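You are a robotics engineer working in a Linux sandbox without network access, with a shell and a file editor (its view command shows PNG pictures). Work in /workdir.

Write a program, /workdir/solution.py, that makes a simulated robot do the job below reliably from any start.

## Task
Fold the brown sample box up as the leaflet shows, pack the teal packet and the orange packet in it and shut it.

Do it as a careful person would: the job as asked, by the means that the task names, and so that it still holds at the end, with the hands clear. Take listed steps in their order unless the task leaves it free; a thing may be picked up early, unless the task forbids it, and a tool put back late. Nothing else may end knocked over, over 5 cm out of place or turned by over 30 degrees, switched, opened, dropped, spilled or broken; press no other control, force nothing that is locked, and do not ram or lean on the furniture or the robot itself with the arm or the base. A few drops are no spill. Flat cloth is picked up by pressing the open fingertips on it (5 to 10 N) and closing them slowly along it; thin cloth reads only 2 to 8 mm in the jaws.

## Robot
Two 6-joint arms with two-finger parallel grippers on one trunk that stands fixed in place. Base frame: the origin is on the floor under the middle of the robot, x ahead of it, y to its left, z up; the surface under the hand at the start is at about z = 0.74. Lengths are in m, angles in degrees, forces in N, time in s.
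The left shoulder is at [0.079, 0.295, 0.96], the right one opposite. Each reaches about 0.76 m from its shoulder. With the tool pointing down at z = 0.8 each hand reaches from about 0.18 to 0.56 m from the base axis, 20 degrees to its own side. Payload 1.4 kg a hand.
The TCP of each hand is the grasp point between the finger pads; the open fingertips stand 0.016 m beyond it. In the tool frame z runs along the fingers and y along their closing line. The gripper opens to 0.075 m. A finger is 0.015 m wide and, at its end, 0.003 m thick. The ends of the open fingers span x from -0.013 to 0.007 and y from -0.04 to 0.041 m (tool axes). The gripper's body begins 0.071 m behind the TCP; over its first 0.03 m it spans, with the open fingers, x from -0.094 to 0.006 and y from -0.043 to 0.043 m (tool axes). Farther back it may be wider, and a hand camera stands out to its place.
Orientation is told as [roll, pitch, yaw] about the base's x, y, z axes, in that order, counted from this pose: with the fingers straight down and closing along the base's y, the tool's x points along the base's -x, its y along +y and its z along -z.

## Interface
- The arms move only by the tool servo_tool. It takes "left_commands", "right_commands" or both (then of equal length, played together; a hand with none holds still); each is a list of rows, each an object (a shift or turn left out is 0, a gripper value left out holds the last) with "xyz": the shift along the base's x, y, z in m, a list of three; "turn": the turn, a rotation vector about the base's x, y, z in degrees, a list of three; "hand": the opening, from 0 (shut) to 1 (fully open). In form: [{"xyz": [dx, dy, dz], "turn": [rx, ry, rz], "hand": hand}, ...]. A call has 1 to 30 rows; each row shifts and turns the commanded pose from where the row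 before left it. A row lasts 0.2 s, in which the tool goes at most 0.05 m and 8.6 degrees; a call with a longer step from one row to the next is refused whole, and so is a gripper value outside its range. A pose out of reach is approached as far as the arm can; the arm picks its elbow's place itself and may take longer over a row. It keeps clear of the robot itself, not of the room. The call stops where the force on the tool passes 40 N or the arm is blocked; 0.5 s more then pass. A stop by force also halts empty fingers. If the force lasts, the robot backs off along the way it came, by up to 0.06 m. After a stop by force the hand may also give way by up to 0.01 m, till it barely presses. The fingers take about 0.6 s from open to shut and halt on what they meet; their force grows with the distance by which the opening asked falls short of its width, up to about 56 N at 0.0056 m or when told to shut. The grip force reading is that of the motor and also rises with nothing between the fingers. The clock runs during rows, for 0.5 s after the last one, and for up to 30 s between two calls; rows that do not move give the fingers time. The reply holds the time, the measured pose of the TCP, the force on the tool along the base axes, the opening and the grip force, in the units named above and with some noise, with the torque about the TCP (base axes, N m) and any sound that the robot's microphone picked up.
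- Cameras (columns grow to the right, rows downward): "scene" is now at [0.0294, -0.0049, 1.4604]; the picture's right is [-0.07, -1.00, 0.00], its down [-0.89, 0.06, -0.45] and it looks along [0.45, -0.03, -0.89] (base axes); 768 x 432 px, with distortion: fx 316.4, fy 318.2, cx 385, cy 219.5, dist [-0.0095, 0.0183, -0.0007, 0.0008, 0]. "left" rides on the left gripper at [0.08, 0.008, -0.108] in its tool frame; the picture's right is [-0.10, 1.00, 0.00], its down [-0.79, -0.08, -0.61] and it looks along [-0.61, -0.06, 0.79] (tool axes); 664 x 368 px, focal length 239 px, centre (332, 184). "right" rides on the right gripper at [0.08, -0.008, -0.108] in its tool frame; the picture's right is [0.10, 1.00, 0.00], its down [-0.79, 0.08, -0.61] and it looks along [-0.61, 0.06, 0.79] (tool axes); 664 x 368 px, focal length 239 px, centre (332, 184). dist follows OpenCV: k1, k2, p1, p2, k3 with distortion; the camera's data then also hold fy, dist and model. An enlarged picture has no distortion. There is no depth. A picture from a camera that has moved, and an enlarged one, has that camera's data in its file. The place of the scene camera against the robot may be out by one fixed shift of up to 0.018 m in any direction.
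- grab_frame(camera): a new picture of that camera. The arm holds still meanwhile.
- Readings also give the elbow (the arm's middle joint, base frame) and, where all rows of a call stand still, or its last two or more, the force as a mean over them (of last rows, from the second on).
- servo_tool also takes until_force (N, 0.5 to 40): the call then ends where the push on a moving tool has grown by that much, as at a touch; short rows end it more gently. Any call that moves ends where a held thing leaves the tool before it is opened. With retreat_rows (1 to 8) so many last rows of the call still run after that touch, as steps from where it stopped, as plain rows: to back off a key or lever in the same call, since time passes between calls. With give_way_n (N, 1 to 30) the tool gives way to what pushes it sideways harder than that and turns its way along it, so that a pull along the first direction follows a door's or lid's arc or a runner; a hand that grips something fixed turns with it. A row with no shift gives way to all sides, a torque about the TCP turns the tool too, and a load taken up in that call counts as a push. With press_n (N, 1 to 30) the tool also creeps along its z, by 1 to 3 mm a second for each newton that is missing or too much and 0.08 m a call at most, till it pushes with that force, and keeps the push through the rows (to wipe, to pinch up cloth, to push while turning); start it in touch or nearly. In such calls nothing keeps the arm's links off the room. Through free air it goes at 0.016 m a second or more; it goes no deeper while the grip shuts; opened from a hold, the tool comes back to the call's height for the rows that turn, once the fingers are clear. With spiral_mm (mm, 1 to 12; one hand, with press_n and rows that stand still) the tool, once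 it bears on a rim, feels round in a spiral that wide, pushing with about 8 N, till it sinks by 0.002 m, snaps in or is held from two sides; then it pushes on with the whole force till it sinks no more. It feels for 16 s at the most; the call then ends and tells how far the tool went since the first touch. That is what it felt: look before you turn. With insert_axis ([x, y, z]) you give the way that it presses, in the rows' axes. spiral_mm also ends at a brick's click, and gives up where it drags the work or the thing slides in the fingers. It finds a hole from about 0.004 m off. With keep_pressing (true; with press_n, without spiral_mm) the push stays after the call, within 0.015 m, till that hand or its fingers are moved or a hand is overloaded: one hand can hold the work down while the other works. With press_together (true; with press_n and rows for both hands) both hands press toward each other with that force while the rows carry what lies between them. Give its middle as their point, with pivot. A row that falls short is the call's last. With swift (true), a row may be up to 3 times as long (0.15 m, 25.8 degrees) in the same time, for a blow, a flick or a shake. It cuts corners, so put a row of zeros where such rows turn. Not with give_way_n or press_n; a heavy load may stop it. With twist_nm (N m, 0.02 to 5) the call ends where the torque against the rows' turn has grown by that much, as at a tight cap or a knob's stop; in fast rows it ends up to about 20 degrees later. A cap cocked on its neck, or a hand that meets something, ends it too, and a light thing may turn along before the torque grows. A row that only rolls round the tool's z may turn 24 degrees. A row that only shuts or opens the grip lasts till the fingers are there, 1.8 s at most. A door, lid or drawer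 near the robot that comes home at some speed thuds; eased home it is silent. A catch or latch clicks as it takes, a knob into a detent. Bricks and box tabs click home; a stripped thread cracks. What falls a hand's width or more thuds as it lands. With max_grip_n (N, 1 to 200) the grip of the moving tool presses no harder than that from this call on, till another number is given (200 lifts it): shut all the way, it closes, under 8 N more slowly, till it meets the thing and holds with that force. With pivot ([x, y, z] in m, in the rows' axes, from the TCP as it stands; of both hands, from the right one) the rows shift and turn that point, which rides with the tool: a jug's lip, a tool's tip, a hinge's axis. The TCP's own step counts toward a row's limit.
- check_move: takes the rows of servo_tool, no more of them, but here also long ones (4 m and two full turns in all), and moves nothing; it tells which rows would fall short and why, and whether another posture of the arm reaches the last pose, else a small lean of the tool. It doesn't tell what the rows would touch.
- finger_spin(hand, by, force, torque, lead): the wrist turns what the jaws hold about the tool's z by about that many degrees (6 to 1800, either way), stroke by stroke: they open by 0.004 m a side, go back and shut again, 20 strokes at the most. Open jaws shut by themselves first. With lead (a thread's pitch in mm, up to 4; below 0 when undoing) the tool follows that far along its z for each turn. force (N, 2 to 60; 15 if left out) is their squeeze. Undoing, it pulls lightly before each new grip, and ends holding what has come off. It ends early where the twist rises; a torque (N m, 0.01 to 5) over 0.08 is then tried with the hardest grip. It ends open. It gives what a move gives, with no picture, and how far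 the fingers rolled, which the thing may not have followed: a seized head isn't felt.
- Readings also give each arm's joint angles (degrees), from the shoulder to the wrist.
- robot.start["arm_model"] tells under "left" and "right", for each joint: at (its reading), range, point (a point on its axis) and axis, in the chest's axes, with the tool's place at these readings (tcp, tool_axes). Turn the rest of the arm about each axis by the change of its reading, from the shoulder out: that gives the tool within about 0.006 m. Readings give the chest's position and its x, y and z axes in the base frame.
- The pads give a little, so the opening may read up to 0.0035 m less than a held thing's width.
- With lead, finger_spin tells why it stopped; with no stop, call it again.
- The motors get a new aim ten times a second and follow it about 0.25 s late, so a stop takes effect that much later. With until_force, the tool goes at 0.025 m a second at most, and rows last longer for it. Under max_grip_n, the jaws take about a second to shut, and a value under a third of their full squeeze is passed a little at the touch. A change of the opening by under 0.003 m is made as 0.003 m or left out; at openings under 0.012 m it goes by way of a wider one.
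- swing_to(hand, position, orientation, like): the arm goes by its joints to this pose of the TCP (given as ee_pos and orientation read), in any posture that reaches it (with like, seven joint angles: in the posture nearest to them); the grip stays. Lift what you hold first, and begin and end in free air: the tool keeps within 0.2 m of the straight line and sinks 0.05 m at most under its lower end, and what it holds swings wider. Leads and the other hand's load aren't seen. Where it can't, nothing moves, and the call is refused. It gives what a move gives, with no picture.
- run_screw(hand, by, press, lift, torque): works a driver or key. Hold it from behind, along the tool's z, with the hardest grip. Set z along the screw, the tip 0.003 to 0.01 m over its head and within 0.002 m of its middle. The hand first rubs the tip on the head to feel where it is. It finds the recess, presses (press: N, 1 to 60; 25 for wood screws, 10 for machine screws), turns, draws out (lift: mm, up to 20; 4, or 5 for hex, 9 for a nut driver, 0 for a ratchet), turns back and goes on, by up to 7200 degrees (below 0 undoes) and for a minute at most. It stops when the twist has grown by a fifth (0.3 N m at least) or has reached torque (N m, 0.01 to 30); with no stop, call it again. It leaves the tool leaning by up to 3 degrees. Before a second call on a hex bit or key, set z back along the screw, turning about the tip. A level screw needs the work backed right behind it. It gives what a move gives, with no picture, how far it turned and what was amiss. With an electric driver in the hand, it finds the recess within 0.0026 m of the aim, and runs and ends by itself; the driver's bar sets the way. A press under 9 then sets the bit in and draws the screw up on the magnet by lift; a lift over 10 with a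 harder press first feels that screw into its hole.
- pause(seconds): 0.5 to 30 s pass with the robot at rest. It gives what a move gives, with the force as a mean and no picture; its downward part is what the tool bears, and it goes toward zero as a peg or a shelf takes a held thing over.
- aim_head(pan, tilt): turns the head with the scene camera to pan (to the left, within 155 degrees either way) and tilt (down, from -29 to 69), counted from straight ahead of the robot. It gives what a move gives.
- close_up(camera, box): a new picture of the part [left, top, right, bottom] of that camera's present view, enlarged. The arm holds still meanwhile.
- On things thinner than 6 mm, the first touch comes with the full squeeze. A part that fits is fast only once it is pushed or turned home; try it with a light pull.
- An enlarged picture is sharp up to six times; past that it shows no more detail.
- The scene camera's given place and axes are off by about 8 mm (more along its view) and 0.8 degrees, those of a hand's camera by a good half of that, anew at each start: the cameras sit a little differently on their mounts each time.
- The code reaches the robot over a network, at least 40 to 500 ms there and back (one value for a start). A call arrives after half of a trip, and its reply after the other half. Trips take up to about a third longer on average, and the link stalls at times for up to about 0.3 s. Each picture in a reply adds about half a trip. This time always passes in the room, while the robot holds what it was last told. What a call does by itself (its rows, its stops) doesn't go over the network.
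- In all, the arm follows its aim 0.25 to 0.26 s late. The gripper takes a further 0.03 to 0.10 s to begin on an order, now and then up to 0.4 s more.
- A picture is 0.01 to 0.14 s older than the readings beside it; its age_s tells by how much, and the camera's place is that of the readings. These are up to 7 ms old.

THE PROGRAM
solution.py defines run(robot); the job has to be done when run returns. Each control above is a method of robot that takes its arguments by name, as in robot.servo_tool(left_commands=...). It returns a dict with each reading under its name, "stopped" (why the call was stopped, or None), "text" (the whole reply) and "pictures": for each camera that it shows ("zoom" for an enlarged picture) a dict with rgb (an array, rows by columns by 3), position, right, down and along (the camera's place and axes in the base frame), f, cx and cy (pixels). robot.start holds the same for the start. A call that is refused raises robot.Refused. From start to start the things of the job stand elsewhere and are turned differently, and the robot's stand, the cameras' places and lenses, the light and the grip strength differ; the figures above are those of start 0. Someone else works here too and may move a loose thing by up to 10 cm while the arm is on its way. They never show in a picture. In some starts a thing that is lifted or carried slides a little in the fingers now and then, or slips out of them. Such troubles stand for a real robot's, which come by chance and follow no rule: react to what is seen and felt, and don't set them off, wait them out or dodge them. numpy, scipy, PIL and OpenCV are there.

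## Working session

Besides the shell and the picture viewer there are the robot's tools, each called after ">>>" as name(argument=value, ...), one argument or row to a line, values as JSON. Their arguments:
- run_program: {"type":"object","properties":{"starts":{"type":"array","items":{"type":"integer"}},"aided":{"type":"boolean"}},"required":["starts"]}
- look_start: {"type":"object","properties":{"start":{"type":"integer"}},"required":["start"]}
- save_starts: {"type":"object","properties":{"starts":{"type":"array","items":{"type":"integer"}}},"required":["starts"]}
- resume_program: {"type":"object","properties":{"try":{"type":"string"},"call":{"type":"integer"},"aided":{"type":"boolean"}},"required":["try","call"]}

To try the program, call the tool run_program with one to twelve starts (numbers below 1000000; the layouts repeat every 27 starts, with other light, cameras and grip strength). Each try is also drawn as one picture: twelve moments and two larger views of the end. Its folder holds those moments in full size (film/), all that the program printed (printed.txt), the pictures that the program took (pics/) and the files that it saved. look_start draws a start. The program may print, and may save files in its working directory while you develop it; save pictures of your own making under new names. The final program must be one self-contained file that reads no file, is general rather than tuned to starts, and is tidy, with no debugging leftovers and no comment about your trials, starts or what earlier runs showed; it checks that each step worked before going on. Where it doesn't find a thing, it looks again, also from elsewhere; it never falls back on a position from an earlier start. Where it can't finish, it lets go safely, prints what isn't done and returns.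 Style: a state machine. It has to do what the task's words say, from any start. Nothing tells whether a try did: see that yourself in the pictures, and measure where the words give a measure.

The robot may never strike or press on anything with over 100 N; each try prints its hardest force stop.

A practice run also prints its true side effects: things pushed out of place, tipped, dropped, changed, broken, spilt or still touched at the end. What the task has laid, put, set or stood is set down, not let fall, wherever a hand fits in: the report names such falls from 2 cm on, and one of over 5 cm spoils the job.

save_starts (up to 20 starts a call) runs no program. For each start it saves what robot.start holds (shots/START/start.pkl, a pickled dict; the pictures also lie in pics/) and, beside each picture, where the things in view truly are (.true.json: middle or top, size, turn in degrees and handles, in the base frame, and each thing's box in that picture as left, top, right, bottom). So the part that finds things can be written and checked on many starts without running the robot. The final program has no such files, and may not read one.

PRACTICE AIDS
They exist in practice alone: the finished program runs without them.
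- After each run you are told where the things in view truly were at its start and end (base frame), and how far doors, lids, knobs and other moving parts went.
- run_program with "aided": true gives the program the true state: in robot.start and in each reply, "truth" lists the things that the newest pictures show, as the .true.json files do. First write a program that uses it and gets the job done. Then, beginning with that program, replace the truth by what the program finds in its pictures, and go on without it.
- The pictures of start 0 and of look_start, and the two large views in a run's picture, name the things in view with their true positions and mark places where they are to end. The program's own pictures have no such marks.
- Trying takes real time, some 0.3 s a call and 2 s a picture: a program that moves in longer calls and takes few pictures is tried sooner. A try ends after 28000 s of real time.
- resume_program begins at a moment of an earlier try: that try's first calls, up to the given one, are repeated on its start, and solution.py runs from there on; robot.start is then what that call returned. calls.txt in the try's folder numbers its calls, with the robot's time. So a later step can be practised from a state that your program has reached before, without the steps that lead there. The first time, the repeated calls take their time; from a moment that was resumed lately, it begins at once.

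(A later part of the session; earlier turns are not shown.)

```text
END 1036 real=3144 survey calibrate first_sidex4 second_side recover second_side square_side second_side square_sidex2 turn_earx4 raise_front lock_front raise_back raise_wingx2 square_wing lay_flat bend_flap recoverx2 bend_flap bend_lid packx2 draw_near pack shut press_home finish | ('(372,-95) yaw -166.4 b=90 l=89 fl=90 w+=100 w-=104', 'gape', np.float64(1.2))

start 49: the program ran to its end; ended at 2780 s after 1449 calls; force stops 0; side effects: none; picture: runs/083_start49/film.png
truly, at the start (base frame, m): brown sample box middle [0.385, -0.028, 0.741], turned -97.0 degrees; teal packet middle [0.303, 0.211, 0.749], turned 120.0 degrees; brown sample box inside top [0.387, -0.028, 0.743], turned -97.0 degrees; orange packet middle [0.445, 0.185, 0.749], turned 98.0 degrees; brown sample box right front ear middle [0.286, -0.111, 0.741], turned to -0.0 degrees (shut 90.0, open 0.0); brown sample box front wall middle [0.3, -0.017, 0.741], turned to -0.0 degrees (shut 90.0, open 0.0); brown sample box right side middle [0.372, -0.123, 0.741], turned to -0.0 degrees (shut 90.0, open 0.0); brown sample box wall top middle [0.273, -0.013, 0.741], turned to -0.0 degrees (shut 90.0, open 0.0); brown sample box inner wall middle [0.246, -0.01, 0.741], turned to 0.0 degrees (shut 90.0, open 0.0); brown sample box right back ear middle [0.457, -0.134, 0.741], turned to 0.0 degrees (shut 90.0, open 0.0); brown sample box back wall middle [0.47, -0.039, 0.741], turned to -0.0 degrees (shut 90.0, open 0.0); brown sample box left front ear middle [0.311, 0.078, 0.741], turned to -0.0 degrees (shut 90.0, open 0.0); brown sample box left side middle [0.397, 0.067, 0.741], turned to -0.0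 degrees (shut 90.0, open 0.0); brown sample box left back ear middle [0.482, 0.056, 0.741], turned to 0.0 degrees (shut 90.0, open 0.0); brown sample box right lid wing middle [0.541, -0.134, 0.741], turned to 0.0 degrees (shut 90.0, open 0.0); brown sample box lid middle [0.55, -0.05, 0.741], turned to -0.0 degrees (shut 90.0, open 0.0)
truly, at the end (base frame, m): brown sample box middle [0.345, -0.015, 0.741], turned -177.0 degrees; teal packet middle [0.312, -0.03, 0.752], turned 6.0 degrees; brown sample box inside top [0.345, -0.017, 0.743], turned -177.0 degrees; orange packet middle [0.375, -0.024, 0.752], turned 2.0 degrees; blue shorts middle [0.494, 0.581, 0.773], its own corners (two of the hem, then the upper outer ends) [[0.448, 0.591, 0.741], [0.457, 0.462, 0.741], [0.561, 0.463, 0.746], [0.587, 0.611, 0.742]], the middle of its top edge [0.514, 0.505, 0.741], 18% lying open; spool of white cord middle [0.45, 0.31, 0.763], turned -180.0 degrees; brown sample box lid flap middle [0.348, -0.082, 0.908], turned to -24.4 degrees (shut 90.0, open 0.0); brown sample box lid middle [0.348, -0.093, 0.834], turned to 52.9 degrees (shut 90.0, open 0.0)
truly, parts that move: brown sample box right front ear turns from 90 (shut) to 0 (open) degrees: -0 at the start, -12.9 to 151 on the way, 89.6 at the end; brown sample box front wall turns from 90 (shut) to 0 (open) degrees: -0 at the start, -0 to 91.2 on the way, 89.4 at the end; brown sample box right side turns from 90 (shut) to 0 (open) degrees: -0 at the start, -0 to 142.6 on the way, 89.9 at the end; brown sample box wall top turns from 90 (shut) to 0 (open) degrees: -0 at the start, -0 to 97.1 on the way, 84 at the end; brown sample box inner wall turns from 90 (shut) to 0 (open) degrees: 0 at the start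, 0 to 107 on the way, 95.1 at the end; brown sample box right back ear turns from 90 (shut) to 0 (open) degrees: 0 at the start, -13.2 to 153 on the way, 88.4 at the end; brown sample box back wall turns from 90 (shut) to 0 (open) degrees: -0 at the start, -1.3 to 90.6 on the way, 76.3 at the end; brown sample box left front ear turns from 90 (shut) to 0 (open) degrees: -0 at the start, -11.4 to 157 on the way, 89.6 at the end
TROUBLE [812] pack: the orange packet is not where it was ['pick_up']
TROUBLE [932] shut: there is no way to slide a thing that has to be moved ['team_up', 'arrange', 'carry', 'carry', 'drag', 'slide', 'feasible']
TRUE [89.4, 84.0, 95.1, 76.3, 52.9, -24.4] [[37.0, 13.0, 10.0], [-26.0, 10.0, 10.0]]
END 1449 real=4099 survey calibrate first_sidex3 second_side square_sidex2 turn_earx4 raise_front lock_front raise_back raise_wingx2 square_wing lay_flat bend_flap bend_lid pack draw_near packx2 recover pack draw_near pack shutx2 recover shutx6 press_home shutx5 | ('(348,-15) yaw -177.2 b=78 l=59 fl=90 w+=95 w-=103', 'gape', np.float64(42.5))

start 66: the program ran to its end; ended at 1702 s after 920 calls; force stops 0; side effects: none; picture: runs/083_start66/film.png
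truly, at the start (base frame, m): brown sample box middle [0.467, 0.011, 0.741], turned -119.0 degrees; teal packet middle [0.465, 0.335, 0.749], turned 57.0 degrees; brown sample box inside top [0.469, 0.01, 0.743], turned -119.0 degrees; orange packet middle [0.561, 0.182, 0.749], turned 117.0 degrees; brown sample box right front ear middle [0.345, -0.031, 0.741], turned to -0.0 degrees (shut 90.0, open 0.0); spool of white cord middle [0.55, 0.36, 0.763], turned 180.0 degrees; brown sample box left front ear middle [0.437, 0.137, 0.741], turned to -0.0 degrees (shut 90.0, open 0.0); brown sample box right side middle [0.421, -0.073, 0.741], turned to -0.0 degrees (shut 90.0, open 0.0); brown sample box inner wall middle [0.345, 0.078, 0.741], turned to 0.0 degrees (shut 90.0, open 0.0); brown sample box wall top middle [0.368, 0.065, 0.741], turned to -0.0 degrees (shut 90.0, open 0.0); brown sample box front wall middle [0.392, 0.052, 0.741], turned to -0.0 degrees (shut 90.0, open 0.0); brown sample box right back ear middle [0.496, -0.114, 0.741], turned to 0.0 degrees (shut 90.0, open 0.0); brown sample box left side middle [0.514, 0.095, 0.741], turned to -0.0 degrees (shut 90.0, open 0.0); brown sample box back wall middle [0.542, -0.031, 0.741], turned to -0.0 degrees (shut 90.0, open 0.0); brown sample box right lid wing middle [0.574, -0.145, 0.741], turned to 0.0 degrees (shut 90.0, open 0.0); brown sample box left back ear middle [0.588, 0.053, 0.741], turned to 0.0 degrees (shut 90.0, open 0.0)
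truly, at the end (base frame, m): brown sample box middle [0.357, -0.008, 0.741], turned -23.0 degrees; spool of white cord middle [0.55, 0.36, 0.763], turned 180.0 degrees; blue shorts middle [0.594, 0.63, 0.773], its own corners (two of the hem, then the upper outer ends) [[0.549, 0.641, 0.741], [0.557, 0.512, 0.741], [0.662, 0.512, 0.746], [0.687, 0.66, 0.742]], the middle of its top edge [0.614, 0.555, 0.741], 18% lying open
truly, parts that move: brown sample box right front ear turns from 90 (shut) to 0 (open) degrees: -0 at the start, -16.3 to 147.6 on the way, 89.6 at the end; brown sample box left front ear turns from 90 (shut) to 0 (open) degrees: -0 at the start, -11.1 to 153.8 on the way, 89.6 at the end; brown sample box right side turns from 90 (shut) to 0 (open) degrees: -0 at the start, -0.2 to 143.8 on the way, 90.6 at the end; brown sample box inner wall turns from 90 (shut) to 0 (open) degrees: 0 at the start, 0 to 108.8 on the way, 99.5 at the end; brown sample box wall top turns from 90 (shut) to 0 (open) degrees: -0 at the start, -0.1 to 98.2 on the way, 79.5 at the end; brown sample box front wall turns from 90 (shut) to 0 (open) degrees: -0 at the start, -0 to 90.8 on the way, 89.5 at the end; brown sample box right back ear turns from 90 (shut) to 0 (open) degrees: 0 at the start, -16.7 to 150.8 on the way, 89.4 at the end; brown sample box left side turns from 90 (shut) to 0 (open) degrees: -0 at the start, -0 to 141.8 on the way, 89.5 at the end
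TRUE [89.5, 79.5, 99.5, 87.4, 92.4, 87.2] [[30.0, -2.0, 11.0], [-28.0, 2.0, 11.0]]
END 920 real=2450 survey calibrate first_sidex3 second_side square_sidex2 turn_earx4 raise_front lock_front raise_back raise_wingx2 square_wing lay_flat bend_flap bend_lid packx2 draw_near pack shut press_home finish | ('(360,-3) yaw -22.1 b=90 l=89 fl=90 w+=104 w-=104', 'gape', np.float64(1.4))

start 6: the program ran to its end; ended at 1726 s after 887 calls; force stops 0; side effects: none; picture: runs/083_start6/film.png
truly, at the start (base frame, m): brown sample box middle [0.412, -0.032, 0.741], turned -70.0 degrees; teal packet middle [0.331, 0.267, 0.749], turned -104.0 degrees; brown sample box inside top [0.414, -0.031, 0.743], turned -70.0 degrees; orange packet middle [0.592, 0.178, 0.749], turned -112.0 degrees; brown sample box left front ear middle [0.298, 0.029, 0.741], turned to -0.0 degrees (shut 90.0, open 0.0); brown sample box left side middle [0.38, 0.058, 0.741], turned to -0.0 degrees (shut 90.0, open 0.0); brown sample box left back ear middle [0.46, 0.086, 0.741], turned to 0.0 degrees (shut 90.0, open 0.0); brown sample box front wall middle [0.331, -0.061, 0.741], turned to -0.0 degrees (shut 90.0, open 0.0); brown sample box wall top middle [0.305, -0.07, 0.741], turned to -0.0 degrees (shut 90.0, open 0.0); brown sample box inner wall middle [0.28, -0.079, 0.741], turned to -0.0 degrees (shut 90.0, open 0.0); spool of white cord middle [0.5, 0.31, 0.763], turned 180.0 degrees; brown sample box left lid wing middle [0.543, 0.104, 0.741], turned to 0.0 degrees (shut 90.0, open 0.0); brown sample box back wall middle [0.493, -0.003, 0.741], turned to -0.0 degrees (shut 90.0, open 0.0); brown sample box right front ear middle [0.362, -0.151, 0.741],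 turned to -0.0 degrees (shut 90.0, open 0.0); brown sample box lid middle [0.569, 0.024, 0.741], turned to -0.0 degrees (shut 90.0, open 0.0); brown sample box right side middle [0.444, -0.122, 0.741], turned to -0.0 degrees (shut 90.0, open 0.0)
truly, at the end (base frame, m): brown sample box middle [0.331, -0.031, 0.741], turned -150.0 degrees; blue shorts middle [0.544, 0.58, 0.773], its own corners (two of the hem, then the upper outer ends) [[0.499, 0.591, 0.741], [0.507, 0.462, 0.741], [0.612, 0.462, 0.746], [0.637, 0.611, 0.742]], the middle of its top edge [0.564, 0.505, 0.741], 18% lying open; spool of white cord middle [0.5, 0.31, 0.763], turned 180.0 degrees
truly, parts that move: brown sample box left front ear turns from 90 (shut) to 0 (open) degrees: -0 at the start, -13.7 to 148 on the way, 89.6 at the end; brown sample box left side turns from 90 (shut) to 0 (open) degrees: -0 at the start, -0 to 143 on the way, 89.5 at the end; brown sample box left back ear turns from 90 (shut) to 0 (open) degrees: 0 at the start, -14 to 151.2 on the way, 89.6 at the end; brown sample box front wall turns from 90 (shut) to 0 (open) degrees: -0 at the start, -0 to 90.8 on the way, 89.4 at the end; brown sample box wall top turns from 90 (shut) to 0 (open) degrees: -0 at the start, -0 to 98.5 on the way, 84.4 at the end; brown sample box inner wall turns from 90 (shut) to 0 (open) degrees: -0 at the start, -0 to 106.6 on the way, 94.8 at the end; brown sample box left lid wing turns from 90 (shut) to 0 (open) degrees: 0 at the start, 0 to 172 on the way, 97.4 at the end; brown sample box back wall turns from 90 (shut) to 0 (open) degrees: -0 at the start, -0.7 to 90.5 on the way, 87.4 at the end
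TRUE [89.4, 84.4, 94.8, 87.4, 92.3, 87.3] [[44.0, -0.0, 11.0], [-16.0, -4.0, 11.0]]
END 887 real=2500 survey calibrate first_sidex2 second_side square_sidex2 turn_earx4 raise_front lock_front raise_back raise_wingx2 square_wing lay_flat bend_flap bend_lid packx2 shut press_home finish | ('(347,-32) yaw -150.4 b=90 l=89 fl=90 w+=105 w-=103', 'gape', np.float64(0.3))

start 8: the program ran to its end; ended at 2222 s after 1177 calls; force stops 0; side effects: none; picture: runs/083_start8/film.png
truly, at the start (base frame, m): brown sample box middle [0.347, -0.004, 0.741], turned -75.0 degrees; teal packet middle [0.409, 0.184, 0.749], turned 95.0 degrees; brown sample box inside top [0.349, -0.003, 0.743], turned -75.0 degrees; orange packet middle [0.279, 0.216, 0.749], turned -132.0 degrees; brown sample box front wall middle [0.264, -0.026, 0.741], turned to -0.0 degrees (shut 90.0, open 0.0); brown sample box wall top middle [0.238, -0.034, 0.741], turned to -0.0 degrees (shut 90.0, open 0.0); brown sample box right front ear middle [0.288, -0.119, 0.741], turned to -0.0 degrees (shut 90.0, open 0.0); brown sample box inner wall middle [0.212, -0.041, 0.741], turned to 0.0 degrees (shut 90.0, open 0.0); spool of white cord middle [0.4, 0.31, 0.763], turned 180.0 degrees; brown sample box right side middle [0.372, -0.096, 0.741], turned to -0.0 degrees (shut 90.0, open 0.0); brown sample box left back ear middle [0.404, 0.111, 0.741], turned to 0.0 degrees (shut 90.0, open 0.0); brown sample box left side middle [0.322, 0.088, 0.741], turned to -0.0 degrees (shut 90.0, open 0.0); brown sample box left front ear middle [0.238, 0.065, 0.741], turned to -0.0 degrees (shut 90.0, open 0.0); brown sample box left lid wing middle [0.488, 0.122, 0.741], turned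 to 0.0 degrees (shut 90.0, open 0.0); brown sample box back wall middle [0.43, 0.019, 0.741], turned to -0.0 degrees (shut 90.0, open 0.0); brown sample box right back ear middle [0.454, -0.074, 0.741], turned to 0.0 degrees (shut 90.0, open 0.0)
truly, at the end (base frame, m): brown sample box middle [0.378, -0.043, 0.741], turned -11.0 degrees; blue shorts middle [0.444, 0.581, 0.773], its own corners (two of the hem, then the upper outer ends) [[0.399, 0.591, 0.741], [0.407, 0.462, 0.741], [0.512, 0.462, 0.746], [0.537, 0.611, 0.742]], the middle of its top edge [0.464, 0.505, 0.741], 18% lying open; spool of white cord middle [0.4, 0.31, 0.763], turned 180.0 degrees; brown sample box wall top middle [0.367, -0.101, 0.79], turned to 83.5 degrees (shut 90.0, open 0.0)
truly, parts that move: brown sample box front wall turns from 90 (shut) to 0 (open) degrees: -0 at the start, -0.2 to 91.9 on the way, 89.4 at the end; brown sample box wall top turns from 90 (shut) to 0 (open) degrees: -0 at the start, -0 to 84 on the way, 83.5 at the end; brown sample box right front ear turns from 90 (shut) to 0 (open) degrees: -0 at the start, -11.8 to 146.6 on the way, 89.6 at the end; brown sample box inner wall turns from 90 (shut) to 0 (open) degrees: 0 at the start, 0 to 133.1 on the way, 95.6 at the end; brown sample box right side turns from 90 (shut) to 0 (open) degrees: -0 at the start, -0 to 142.1 on the way, 90.5 at the end; brown sample box left back ear turns from 90 (shut) to 0 (open) degrees: 0 at the start, -11.7 to 158.2 on the way, 89.4 at the end; brown sample box left side turns from 90 (shut) to 0 (open) degrees: -0 at the start, -0 to 141.9 on the way, 89.3 at the end; brown sample box left front ear turns from 90 (shut) to 0 (open) degrees: -0 at the start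, -11.4 to 132.8 on the way, 89.6 at the end
TROUBLE [434] lock_front: the inner wall did not fold down ['pinch_walls']
TROUBLE [529] lock_front: a move was cut short (stopped in row 11 (right hand): the arm was blocked; the commanded pose is now the measured one) ['press_tabs', 'new', 'bear_down', 'new', 'drive', 'play', 'after_stop']
TROUBLE [585] lock_front: the inner wall did not fold down ['pinch_walls']
TROUBLE [653] lock_front: a move was cut short (stopped in row 9 (right hand): the arm was blocked; the commanded pose is now the measured one) ['press_tabs', 'new', 'bear_down', 'new', 'drive', 'play', 'after_stop']
TRUE [89.4, 83.5, 95.6, 87.4, 92.3, 87.3] [[38.0, 3.0, 10.0], [-23.0, 5.0, 10.0]]
END 1177 real=3308 survey calibrate first_sidex3 second_side square_sidex2 turn_earx4 raise_front lock_front recover lock_front recover lock_front recover lock_front recover lock_front raise_back raise_wingx2 square_wing lay_flat bend_flap bend_lid packx2 draw_near pack shut press_home finish | ('(373,-44) yaw -11.3 b=89 l=90 fl=90 w+=103 w-=103', 'gape', np.float64(1.0))

start 26: the program ran to its end; ended at 1923 s after 978 calls; force stops 0; side effects: none; picture: runs/083_start26/film.png
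truly, at the start (base frame, m): brown sample box middle [0.472, -0.08, 0.741], turned 84.0 degrees; teal packet middle [0.3, 0.198, 0.749], turned 8.0 degrees; brown sample box inside top [0.471, -0.08, 0.743], turned 84.0 degrees; orange packet middle [0.539, 0.164, 0.749], turned -137.0 degrees; spool of white cord middle [0.45, 0.31, 0.763], turned 180.0 degrees; brown sample box right back ear middle [0.398, 0.024, 0.741], turned to 0.0 degrees (shut 90.0, open 0.0); brown sample box right lid wing middle [0.313, 0.022, 0.741], turned to 0.0 degrees (shut 90.0, open 0.0); brown sample box right side middle [0.483, 0.015, 0.741], turned to -0.0 degrees (shut 90.0, open 0.0); brown sample box right front ear middle [0.569, 0.005, 0.741], turned to -0.0 degrees (shut 90.0, open 0.0); brown sample box back wall middle [0.387, -0.071, 0.741], turned to -0.0 degrees (shut 90.0, open 0.0); brown sample box lid middle [0.307, -0.062, 0.741], turned to -0.0 degrees (shut 90.0, open 0.0); brown sample box left back ear middle [0.377, -0.166, 0.741], turned to 0.0 degrees (shut 90.0, open 0.0); brown sample box left lid wing middle [0.295, -0.146, 0.741], turned to 0.0 degrees (shut 90.0, open 0.0); brown sample box lid flap middle [0.232, -0.054, 0.741], turned to 0.0 degrees (shut 90.0, open 0.0); brown sample box left side middle [0.462, -0.175, 0.741], turned to -0.0 degrees (shut 90.0, open 0.0); brown sample box front wall middle [0.557, -0.089, 0.741], turned to -0.0 degrees (shut 90.0, open 0.0)
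truly, at the end (base frame, m): brown sample box middle [0.367, -0.006, 0.741], turned -156.0 degrees; blue shorts middle [0.494, 0.58, 0.773], its own corners (two of the hem, then the upper outer ends) [[0.449, 0.591, 0.741], [0.457, 0.462, 0.741], [0.562, 0.462, 0.746], [0.587, 0.611, 0.742]], the middle of its top edge [0.514, 0.505, 0.741], 18% lying open; spool of white cord middle [0.45, 0.31, 0.763], turned 180.0 degrees
truly, parts that move: brown sample box right back ear turns from 90 (shut) to 0 (open) degrees: 0 at the start, -12.9 to 153.1 on the way, 90.3 at the end; brown sample box right lid wing turns from 90 (shut) to 0 (open) degrees: 0 at the start, 0 to 172 on the way, 99.4 at the end; brown sample box right side turns from 90 (shut) to 0 (open) degrees: -0 at the start, -0 to 142.5 on the way, 90.5 at the end; brown sample box right front ear turns from 90 (shut) to 0 (open) degrees: -0 at the start, -12.7 to 151.1 on the way, 89.6 at the end; brown sample box back wall turns from 90 (shut) to 0 (open) degrees: -0 at the start, -1.5 to 90.5 on the way, 87.4 at the end; brown sample box lid turns from 90 (shut) to 0 (open) degrees: -0 at the start, -0.3 to 91.8 on the way, 91.8 at the end; brown sample box left back ear turns from 90 (shut) to 0 (open) degrees: 0 at the start, -13.7 to 155.3 on the way, 89.9 at the end; brown sample box left lid wing turns from 90 (shut) to 0 (open) degrees: 0 at the start, 0 to 172 on the way, 103.2 at the end
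TROUBLE [652] square_wing: a move led out of reach ['new', 'insist', 'new', 'drive', 'play', 'after_shortfall']
TRUE [89.5, 81.4, 97.7, 87.4, 91.8, 87.8] [[36.0, 18.0, 11.0], [-24.0, 13.0, 11.0]]
END 978 real=2852 survey calibrate first_sidex2 turn_round square_side turn_round first_side square_side turn_earx4 raise_front lock_front raise_back raise_wingx2 square_wing recover lay_flat square_wing lay_flat bend_flap bend_lid packx2 shut press_home finish | ('(367,0) yaw -154.8 b=91 l=88 fl=90 w+=104 w-=108', 'gape', np.float64(1.8))

start 29: the program ran to its end; ended at 2328 s after 1061 calls; force stops 0; side effects: none; picture: runs/083_start29/film.png
truly, at the start (base frame, m): brown sample box middle [0.452, -0.204, 0.741], turned -88.0 degrees; teal packet middle [0.411, 0.045, 0.749], turned -56.0 degrees; brown sample box inside top [0.453, -0.204, 0.743], turned -88.0 degrees; orange packet middle [0.56, -0.015, 0.749], turned 22.0 degrees; brown sample box wall top middle [0.339, -0.209, 0.741], turned to -0.0 degrees (shut 90.0, open 0.0); brown sample box front wall middle [0.366, -0.207, 0.741], turned to -0.0 degrees (shut 90.0, open 0.0); brown sample box inner wall middle [0.312, -0.21, 0.741], turned to -0.0 degrees (shut 90.0, open 0.0); brown sample box right front ear middle [0.368, -0.303, 0.741], turned to -0.0 degrees (shut 90.0, open 0.0); brown sample box left front ear middle [0.361, -0.112, 0.741], turned to -0.0 degrees (shut 90.0, open 0.0); brown sample box right side middle [0.455, -0.3, 0.741], turned to -0.0 degrees (shut 90.0, open 0.0); brown sample box left side middle [0.448, -0.108, 0.741], turned to -0.0 degrees (shut 90.0, open 0.0); brown sample box back wall middle [0.537, -0.201, 0.741], turned to -0.0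 degrees (shut 90.0, open 0.0); brown sample box right back ear middle [0.541, -0.296, 0.741], turned to 0.0 degrees (shut 90.0, open 0.0); brown sample box left back ear middle [0.533, -0.105, 0.741], turned to 0.0 degrees (shut 90.0, open 0.0); brown sample box lid middle [0.618, -0.198, 0.741], turned to -0.0 degrees (shut 90.0, open 0.0); brown sample box right lid wing middle [0.624, -0.282, 0.741], turned to 0.0 degrees (shut 90.0, open 0.0)
truly, at the end (base frame, m): brown sample box middle [0.366, -0.167, 0.741], turned -26.0 degrees; brown sample box inside top [0.367, -0.165, 0.743], turned -26.0 degrees; brown sample box wall top middle [0.34, -0.219, 0.79], turned to 84.3 degrees (shut 90.0, open 0.0); brown sample box front wall middle [0.339, -0.222, 0.766], turned to 89.5 degrees (shut 90.0, open 0.0); brown sample box inner wall middle [0.342, -0.216, 0.766], turned to 95.8 degrees (shut 90.0, open 0.0); brown sample box lid flap middle [0.344, -0.212, 0.764], turned to 83.1 degrees (shut 90.0, open 0.0); blue shorts middle [0.594, 0.43, 0.773], its own corners (two of the hem, then the upper outer ends) [[0.548, 0.441, 0.741], [0.557, 0.312, 0.741], [0.662, 0.312, 0.746], [0.687, 0.46, 0.742]], the middle of its top edge [0.614, 0.355, 0.741], 18% lying open; brown sample box lid middle [0.369, -0.16, 0.786], turned to 95.4 degrees (shut 90.0, open 0.0); brown sample box right side middle [0.43, -0.197, 0.766], turned to 90.6 degrees (shut 90.0, open 0.0); brown sample box right lid wing middle [0.426, -0.19, 0.769], turned to 98.7 degrees (shut 90.0, open 0.0); brown sample box left side middle [0.301, -0.135, 0.766], turned to 89.8 degrees (shut 90.0, open 0.0); brown sample box left lid wing middle [0.31, -0.134, 0.769], turned to 100.0 degrees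 (shut 90.0, open 0.0)
truly, parts that move: brown sample box wall top turns from 90 (shut) to 0 (open) degrees: -0 at the start, -0 to 97.6 on the way, 84.3 at the end; brown sample box front wall turns from 90 (shut) to 0 (open) degrees: -0 at the start, -0 to 90.8 on the way, 89.5 at the end; brown sample box inner wall turns from 90 (shut) to 0 (open) degrees: -0 at the start, -0 to 107.8 on the way, 95.8 at the end; brown sample box right front ear turns from 90 (shut) to 0 (open) degrees: -0 at the start, -14 to 150.9 on the way, 89.6 at the end; brown sample box left front ear turns from 90 (shut) to 0 (open) degrees: -0 at the start, -16.1 to 154.5 on the way, 89.6 at the end; brown sample box right side turns from 90 (shut) to 0 (open) degrees: -0 at the start, -0 to 143.1 on the way, 90.6 at the end; brown sample box left side turns from 90 (shut) to 0 (open) degrees: -0 at the start, -0 to 143.7 on the way, 89.8 at the end; brown sample box back wall turns from 90 (shut) to 0 (open) degrees: -0 at the start, -3.1 to 90.6 on the way, 87.6 at the end
TROUBLE [617] square_wing: the carton does not look as it should ['look']
TRUE [89.5, 84.3, 95.8, 87.6, 95.4, 83.1] [[36.0, 2.0, 10.0], [-24.0, 4.0, 10.0]]
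END 1061 real=3233 survey calibrate first_sidex2 second_side square_sidex2 turn_earx4 raise_front lock_front raise_back raise_wingx2 square_wing recover square_wing lay_flat square_wing lay_flat bend_flap bend_lid pack draw_near packx2 draw_near pack draw_near pack shut press_home finish | ('(362,-163) yaw -25.0 b=89 l=90 fl=90 w+=99 w-=103', 'gape', np.float64(0.3))

start 30: the program ran to its end; ended at 1963 s after 1045 calls; force stops 2, the hardest at 40 N; side effects: none; picture: runs/083_start30/film.png
truly, at the start (base frame, m): brown sample box middle [0.485, -0.128, 0.741], turned -106.0 degrees; teal packet middle [0.51, 0.064, 0.749], turned 50.0 degrees; brown sample box inside top [0.487, -0.128, 0.743], turned -106.0 degrees; orange packet middle [0.336, 0.138, 0.749], turned 67.0 degrees; brown sample box right front ear middle [0.375, -0.196, 0.741], turned to -0.0 degrees (shut 90.0, open 0.0); brown sample box wall top middle [0.376, -0.097, 0.741], turned to -0.0 degrees (shut 90.0, open 0.0); brown sample box inner wall middle [0.35, -0.089, 0.741], turned to 0.0 degrees (shut 90.0, open 0.0); brown sample box front wall middle [0.403, -0.104, 0.741], turned to -0.0 degrees (shut 90.0, open 0.0); brown sample box right side middle [0.459, -0.22, 0.741], turned to -0.0 degrees (shut 90.0, open 0.0); brown sample box left front ear middle [0.427, -0.012, 0.741], turned to -0.0 degrees (shut 90.0, open 0.0); spool of white cord middle [0.5, 0.21, 0.763], turned 180.0 degrees; brown sample box right back ear middle [0.541, -0.243, 0.741], turned to 0.0 degrees (shut 90.0, open 0.0); brown sample box back wall middle [0.568, -0.151, 0.741], turned to -0.0 degrees (shut 90.0, open 0.0); brown sample box left side middle [0.511,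 -0.036, 0.741], turned to -0.0 degrees (shut 90.0, open 0.0); brown sample box right lid wing middle [0.625, -0.255, 0.741], turned to 0.0 degrees (shut 90.0, open 0.0); brown sample box left back ear middle [0.593, -0.059, 0.741], turned to 0.0 degrees (shut 90.0, open 0.0)
truly, at the end (base frame, m): brown sample box middle [0.363, -0.057, 0.741], turned -155.0 degrees; blue shorts middle [0.544, 0.48, 0.773], its own corners (two of the hem, then the upper outer ends) [[0.498, 0.491, 0.741], [0.507, 0.362, 0.741], [0.612, 0.362, 0.746], [0.637, 0.511, 0.742]], the middle of its top edge [0.564, 0.405, 0.741], 18% lying open; spool of white cord middle [0.5, 0.21, 0.763], turned 180.0 degrees; brown sample box right back ear middle [0.347, -0.129, 0.765], turned to 89.5 degrees (shut 90.0, open 0.0)
truly, parts that move: brown sample box right front ear turns from 90 (shut) to 0 (open) degrees: -0 at the start, -12.5 to 151.7 on the way, 89.6 at the end; brown sample box wall top turns from 90 (shut) to 0 (open) degrees: -0 at the start, -0 to 97.1 on the way, 80.2 at the end; brown sample box inner wall turns from 90 (shut) to 0 (open) degrees: 0 at the start, 0 to 109 on the way, 98.8 at the end; brown sample box front wall turns from 90 (shut) to 0 (open) degrees: -0 at the start, -0.1 to 91.2 on the way, 89.5 at the end; brown sample box right side turns from 90 (shut) to 0 (open) degrees: -0 at the start, -0 to 142.4 on the way, 90.7 at the end; brown sample box left front ear turns from 90 (shut) to 0 (open) degrees: -0 at the start, -16.8 to 139.9 on the way, 89.6 at the end; brown sample box right back ear turns from 90 (shut) to 0 (open) degrees: 0 at the start, -12.8 to 152.8 on the way, 89.5 at the end; brown sample box back wall turns from 90 (shut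) to 0 (open) degrees: -0 at the start, -1.7 to 90.5 on the way, 87.4 at the end
TROUBLE [722] bend_flap: a move was cut short (stopped in row 1 (left hand): the force on the tool passed its limit at 40 N (the readings are from after the stop); the command ['bend_on_lid', 'prepare', 'grasp', 'take', 'take', 'settle', 'settle', 'play', 'after_stop']
TROUBLE [725] recover: a move was cut short (stopped in row 3 (left hand): the force on the tool passed its limit at 40 N (the readings are from after the stop); the command ['free_hands', 'park', 'travel', 'new', 'drive', 'play', 'after_stop']
TRUE [89.5, 80.2, 98.8, 87.4, 92.1, 87.5] [[21.0, 15.0, 10.0], [-38.0, 16.0, 10.0]]
END 1045 real=2875 survey calibrate first_sidex2 second_side square_sidex2 turn_earx4 raise_front lock_front raise_back raise_wingx2 square_wing lay_flat bend_flap recoverx2 bend_flap bend_lid pack draw_near packx2 shut press_home finish | ('(354,-58) yaw -154.9 b=90 l=88 fl=90 w+=102 w-=103', 'gape', np.float64(1.6))

start 32: the program ran to its end; ended at 1850 s after 956 calls; force stops 0; side effects: none; picture: runs/083_start32/film.png
truly, at the start (base frame, m): brown sample box middle [0.483, -0.129, 0.741], turned -102.0 degrees; teal packet middle [0.351, 0.112, 0.749], turned 103.0 degrees; brown sample box inside top [0.484, -0.13, 0.743], turned -102.0 degrees; orange packet middle [0.535, 0.099, 0.749], turned 63.0 degrees; spool of white cord middle [0.5, 0.21, 0.763], turned 180.0 degrees; brown sample box left front ear middle [0.418, -0.017, 0.741], turned to -0.0 degrees (shut 90.0, open 0.0); brown sample box inner wall middle [0.346, -0.099, 0.741], turned to 0.0 degrees (shut 90.0, open 0.0); brown sample box wall top middle [0.372, -0.105, 0.741], turned to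 -0.0 degrees (shut 90.0, open 0.0); brown sample box left side middle [0.503, -0.036, 0.741], turned to -0.0 degrees (shut 90.0, open 0.0); brown sample box front wall middle [0.399, -0.111, 0.741], turned to -0.0 degrees (shut 90.0, open 0.0); brown sample box right front ear middle [0.377, -0.204, 0.741], turned to -0.0 degrees (shut 90.0, open 0.0); brown sample box left back ear middle [0.586, -0.054, 0.741], turned to 0.0 degrees (shut 90.0, open 0.0); brown sample box right side middle [0.462, -0.223, 0.741], turned to -0.0 degrees (shut 90.0, open 0.0); brown sample box back wall middle [0.567, -0.148, 0.741], turned to -0.0 degrees (shut 90.0, open 0.0); brown sample box right back ear middle [0.546, -0.241, 0.741], turned to 0.0 degrees (shut 90.0, open 0.0)
truly, at the end (base frame, m): brown sample box middle [0.355, -0.12, 0.741], turned -26.0 degrees; brown sample box inside top [0.356, -0.119, 0.743], turned -26.0 degrees; blue shorts middle [0.544, 0.48, 0.773], its own corners (two of the hem, then the upper outer ends) [[0.498, 0.491, 0.741], [0.507, 0.362, 0.741], [0.612, 0.362, 0.746], [0.637, 0.511, 0.742]], the middle of its top edge [0.564, 0.405, 0.741], 18% lying open; brown sample box wall top middle [0.33, -0.173, 0.79], turned to 81.9 degrees (shut 90.0, open 0.0); brown sample box front wall middle [0.328, -0.176, 0.766], turned to 89.5 degrees (shut 90.0, open 0.0); brown sample box inner wall middle [0.331, -0.17, 0.767], turned to 97.9 degrees (shut 90.0, open 0.0); brown sample box lid flap middle [0.333, -0.166, 0.765], turned to 83.7 degrees (shut 90.0, open 0.0); brown sample box left front ear middle [0.292, -0.154, 0.766], turned to 89.6 degrees (shut 90.0, open 0.0); spool of white cord middle [0.5, 0.21, 0.763], turned 180.0 degrees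; brown sample box right side middle [0.419, -0.151, 0.766], turned to 90.6 degrees (shut 90.0, open 0.0); brown sample box right lid wing middle [0.415, -0.143, 0.77], turned to 102.2 degrees (shut 90.0, open 0.0); brown sample box lid middle [0.359, -0.114, 0.787], turned to 95.1 degrees (shut 90.0, open 0.0)
truly, parts that move: brown sample box left front ear turns from 90 (shut) to 0 (open) degrees: -0 at the start, -13.6 to 157.3 on the way, 89.6 at the end; brown sample box inner wall turns from 90 (shut) to 0 (open) degrees: 0 at the start, 0 to 110.6 on the way, 97.9 at the end; brown sample box wall top turns from 90 (shut) to 0 (open) degrees: -0 at the start, -0 to 97.4 on the way, 81.9 at the end; brown sample box left side turns from 90 (shut) to 0 (open) degrees: -0 at the start, -0 to 142.9 on the way, 89.7 at the end; brown sample box front wall turns from 90 (shut) to 0 (open) degrees: -0 at the start, -0 to 91.1 on the way, 89.5 at the end; brown sample box right front ear turns from 90 (shut) to 0 (open) degrees: -0 at the start, -13.1 to 150.3 on the way, 89.6 at the end; brown sample box left back ear turns from 90 (shut) to 0 (open) degrees: 0 at the start, -13.9 to 158.1 on the way, 89.8 at the end; brown sample box right side turns from 90 (shut) to 0 (open) degrees: -0 at the start, -0 to 142.7 on the way, 90.6 at the end
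TRUE [89.5, 81.9, 97.9, 87.6, 95.1, 83.7] [[27.0, -4.0, 11.0], [-34.0, 2.0, 11.0]]
END 956 real=2724 survey calibrate first_sidex3 second_side square_sidex2 turn_earx4 raise_front lock_front raise_back raise_wingx2 square_wing lay_flat bend_flap bend_lid pack draw_near packx2 shut press_home finish | ('(362,-112) yaw -24.8 b=89 l=93 fl=90 w+=104 w-=103', 'gape', np.float64(-2.0))

start 34: the program ran to its end; ended at 2642 s after 1532 calls; force stops 0; side effects: none; picture: runs/083_start34/film.png
truly, at the start (base frame, m): brown sample box middle [0.444, -0.117, 0.741], turned -79.0 degrees; teal packet middle [0.347, 0.073, 0.749], turned -172.0 degrees; brown sample box inside top [0.446, -0.117, 0.743], turned -79.0 degrees; orange packet middle [0.627, 0.088, 0.749], turned -152.0 degrees; brown sample box inner wall middle [0.307, -0.145, 0.741], turned to 0.0 degrees (shut 90.0, open 0.0); brown sample box wall top middle [0.334, -0.14, 0.741], turned to -0.0 degrees (shut 90.0, open 0.0); brown sample box front wall middle [0.36, -0.134, 0.741], turned to -0.0 degrees (shut 90.0, open 0.0); brown sample box right front ear middle [0.378, -0.228, 0.741], turned to -0.0 degrees (shut 90.0, open 0.0); brown sample box left front ear middle [0.34, -0.041, 0.741], turned to -0.0 degrees (shut 90.0, open 0.0); brown sample box right side middle [0.463, -0.211, 0.741], turned to -0.0 degrees (shut 90.0, open 0.0); brown sample box left side middle [0.426, -0.024, 0.741], turned to -0.0 degrees (shut 90.0, open 0.0); brown sample box back wall middle [0.529, -0.101, 0.741], turned to -0.0 degrees (shut 90.0, open 0.0); brown sample box right back ear middle [0.547, -0.194, 0.741], turned to 0.0 degrees (shut 90.0, open 0.0); brown sample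 box left back ear middle [0.509, -0.007, 0.741], turned to 0.0 degrees (shut 90.0, open 0.0); blue shorts middle [0.544, 0.48, 0.773], its own corners (two of the hem, then the upper outer ends) [[0.498, 0.491, 0.741], [0.507, 0.362, 0.741], [0.612, 0.362, 0.746], [0.637, 0.511, 0.742]], the middle of its top edge [0.564, 0.405, 0.741], 18% lying open; brown sample box lid middle [0.608, -0.085, 0.741], turned to -0.0 degrees (shut 90.0, open 0.0)
truly, at the end (base frame, m): brown sample box middle [0.319, 0.119, 0.741], turned -177.0 degrees; teal packet middle [0.289, 0.116, 0.752], turned 2.0 degrees; brown sample box inside top [0.319, 0.118, 0.743], turned -177.0 degrees; orange packet middle [0.349, 0.12, 0.752], turned -180.0 degrees; blue shorts middle [0.544, 0.48, 0.773], its own corners (two of the hem, then the upper outer ends) [[0.498, 0.491, 0.741], [0.507, 0.362, 0.741], [0.612, 0.362, 0.746], [0.637, 0.511, 0.742]], the middle of its top edge [0.564, 0.405, 0.741], 18% lying open; brown sample box wall top middle [0.316, 0.178, 0.79], turned to 82.8 degrees (shut 90.0, open 0.0); brown sample box front wall middle [0.316, 0.181, 0.766], turned to 89.4 degrees (shut 90.0, open 0.0); brown sample box inner wall middle [0.316, 0.174, 0.767], turned to 96.3 degrees (shut 90.0, open 0.0); spool of white cord middle [0.5, 0.21, 0.763], turned 180.0 degrees; brown sample box right side middle [0.248, 0.116, 0.766], turned to 90.9 degrees (shut 90.0, open 0.0)
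truly, parts that move: brown sample box inner wall turns from 90 (shut) to 0 (open) degrees: 0 at the start, 0 to 105.9 on the way, 96.3 at the end; brown sample box wall top turns from 90 (shut) to 0 (open) degrees: -0 at the start, -0 to 97.6 on the way, 82.8 at the end; brown sample box front wall turns from 90 (shut) to 0 (open) degrees: -0 at the start, -0.1 to 90.8 on the way, 89.4 at the end; brown sample box right front ear turns from 90 (shut) to 0 (open) degrees: -0 at the start, -13.3 to 151.3 on the way, 89.6 at the end; brown sample box left front ear turns from 90 (shut) to 0 (open) degrees: -0 at the start, -17.8 to 153.1 on the way, 89.6 at the end; brown sample box right side turns from 90 (shut) to 0 (open) degrees: -0 at the start, -0 to 142.8 on the way, 90.9 at the end; brown sample box left side turns from 90 (shut) to 0 (open) degrees: -0 at the start, -0 to 144.3 on the way, 89.1 at the end; brown sample box back wall turns from 90 (shut) to 0 (open) degrees: -0 at the start, -1.3 to 90.6 on the way, 76.6 at the end
TROUBLE [704] bend_flap: the left arm cannot reach that far ['bend_on_lid', 'prepare', 'grasp', 'take', 'take', 'follow', 'path_through']
TRUE [89.4, 82.8, 96.3, 76.6, 53.8, -24.1] [[40.0, -6.0, 10.0], [-20.0, -9.0, 10.0]]
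END 1532 real=3968 survey calibrate first_sidex2 second_side square_sidex2 turn_earx4 raise_front lock_front raise_back raise_wingx2 square_wing lay_flat bend_flap recover bend_flap bend_lid packx2 draw_near pack draw_near pack shutx13 | ('(329,111) yaw -179.0 b=77 l=59 fl=90 w+=102 w-=104', 'gape', np.float64(43.8))
```

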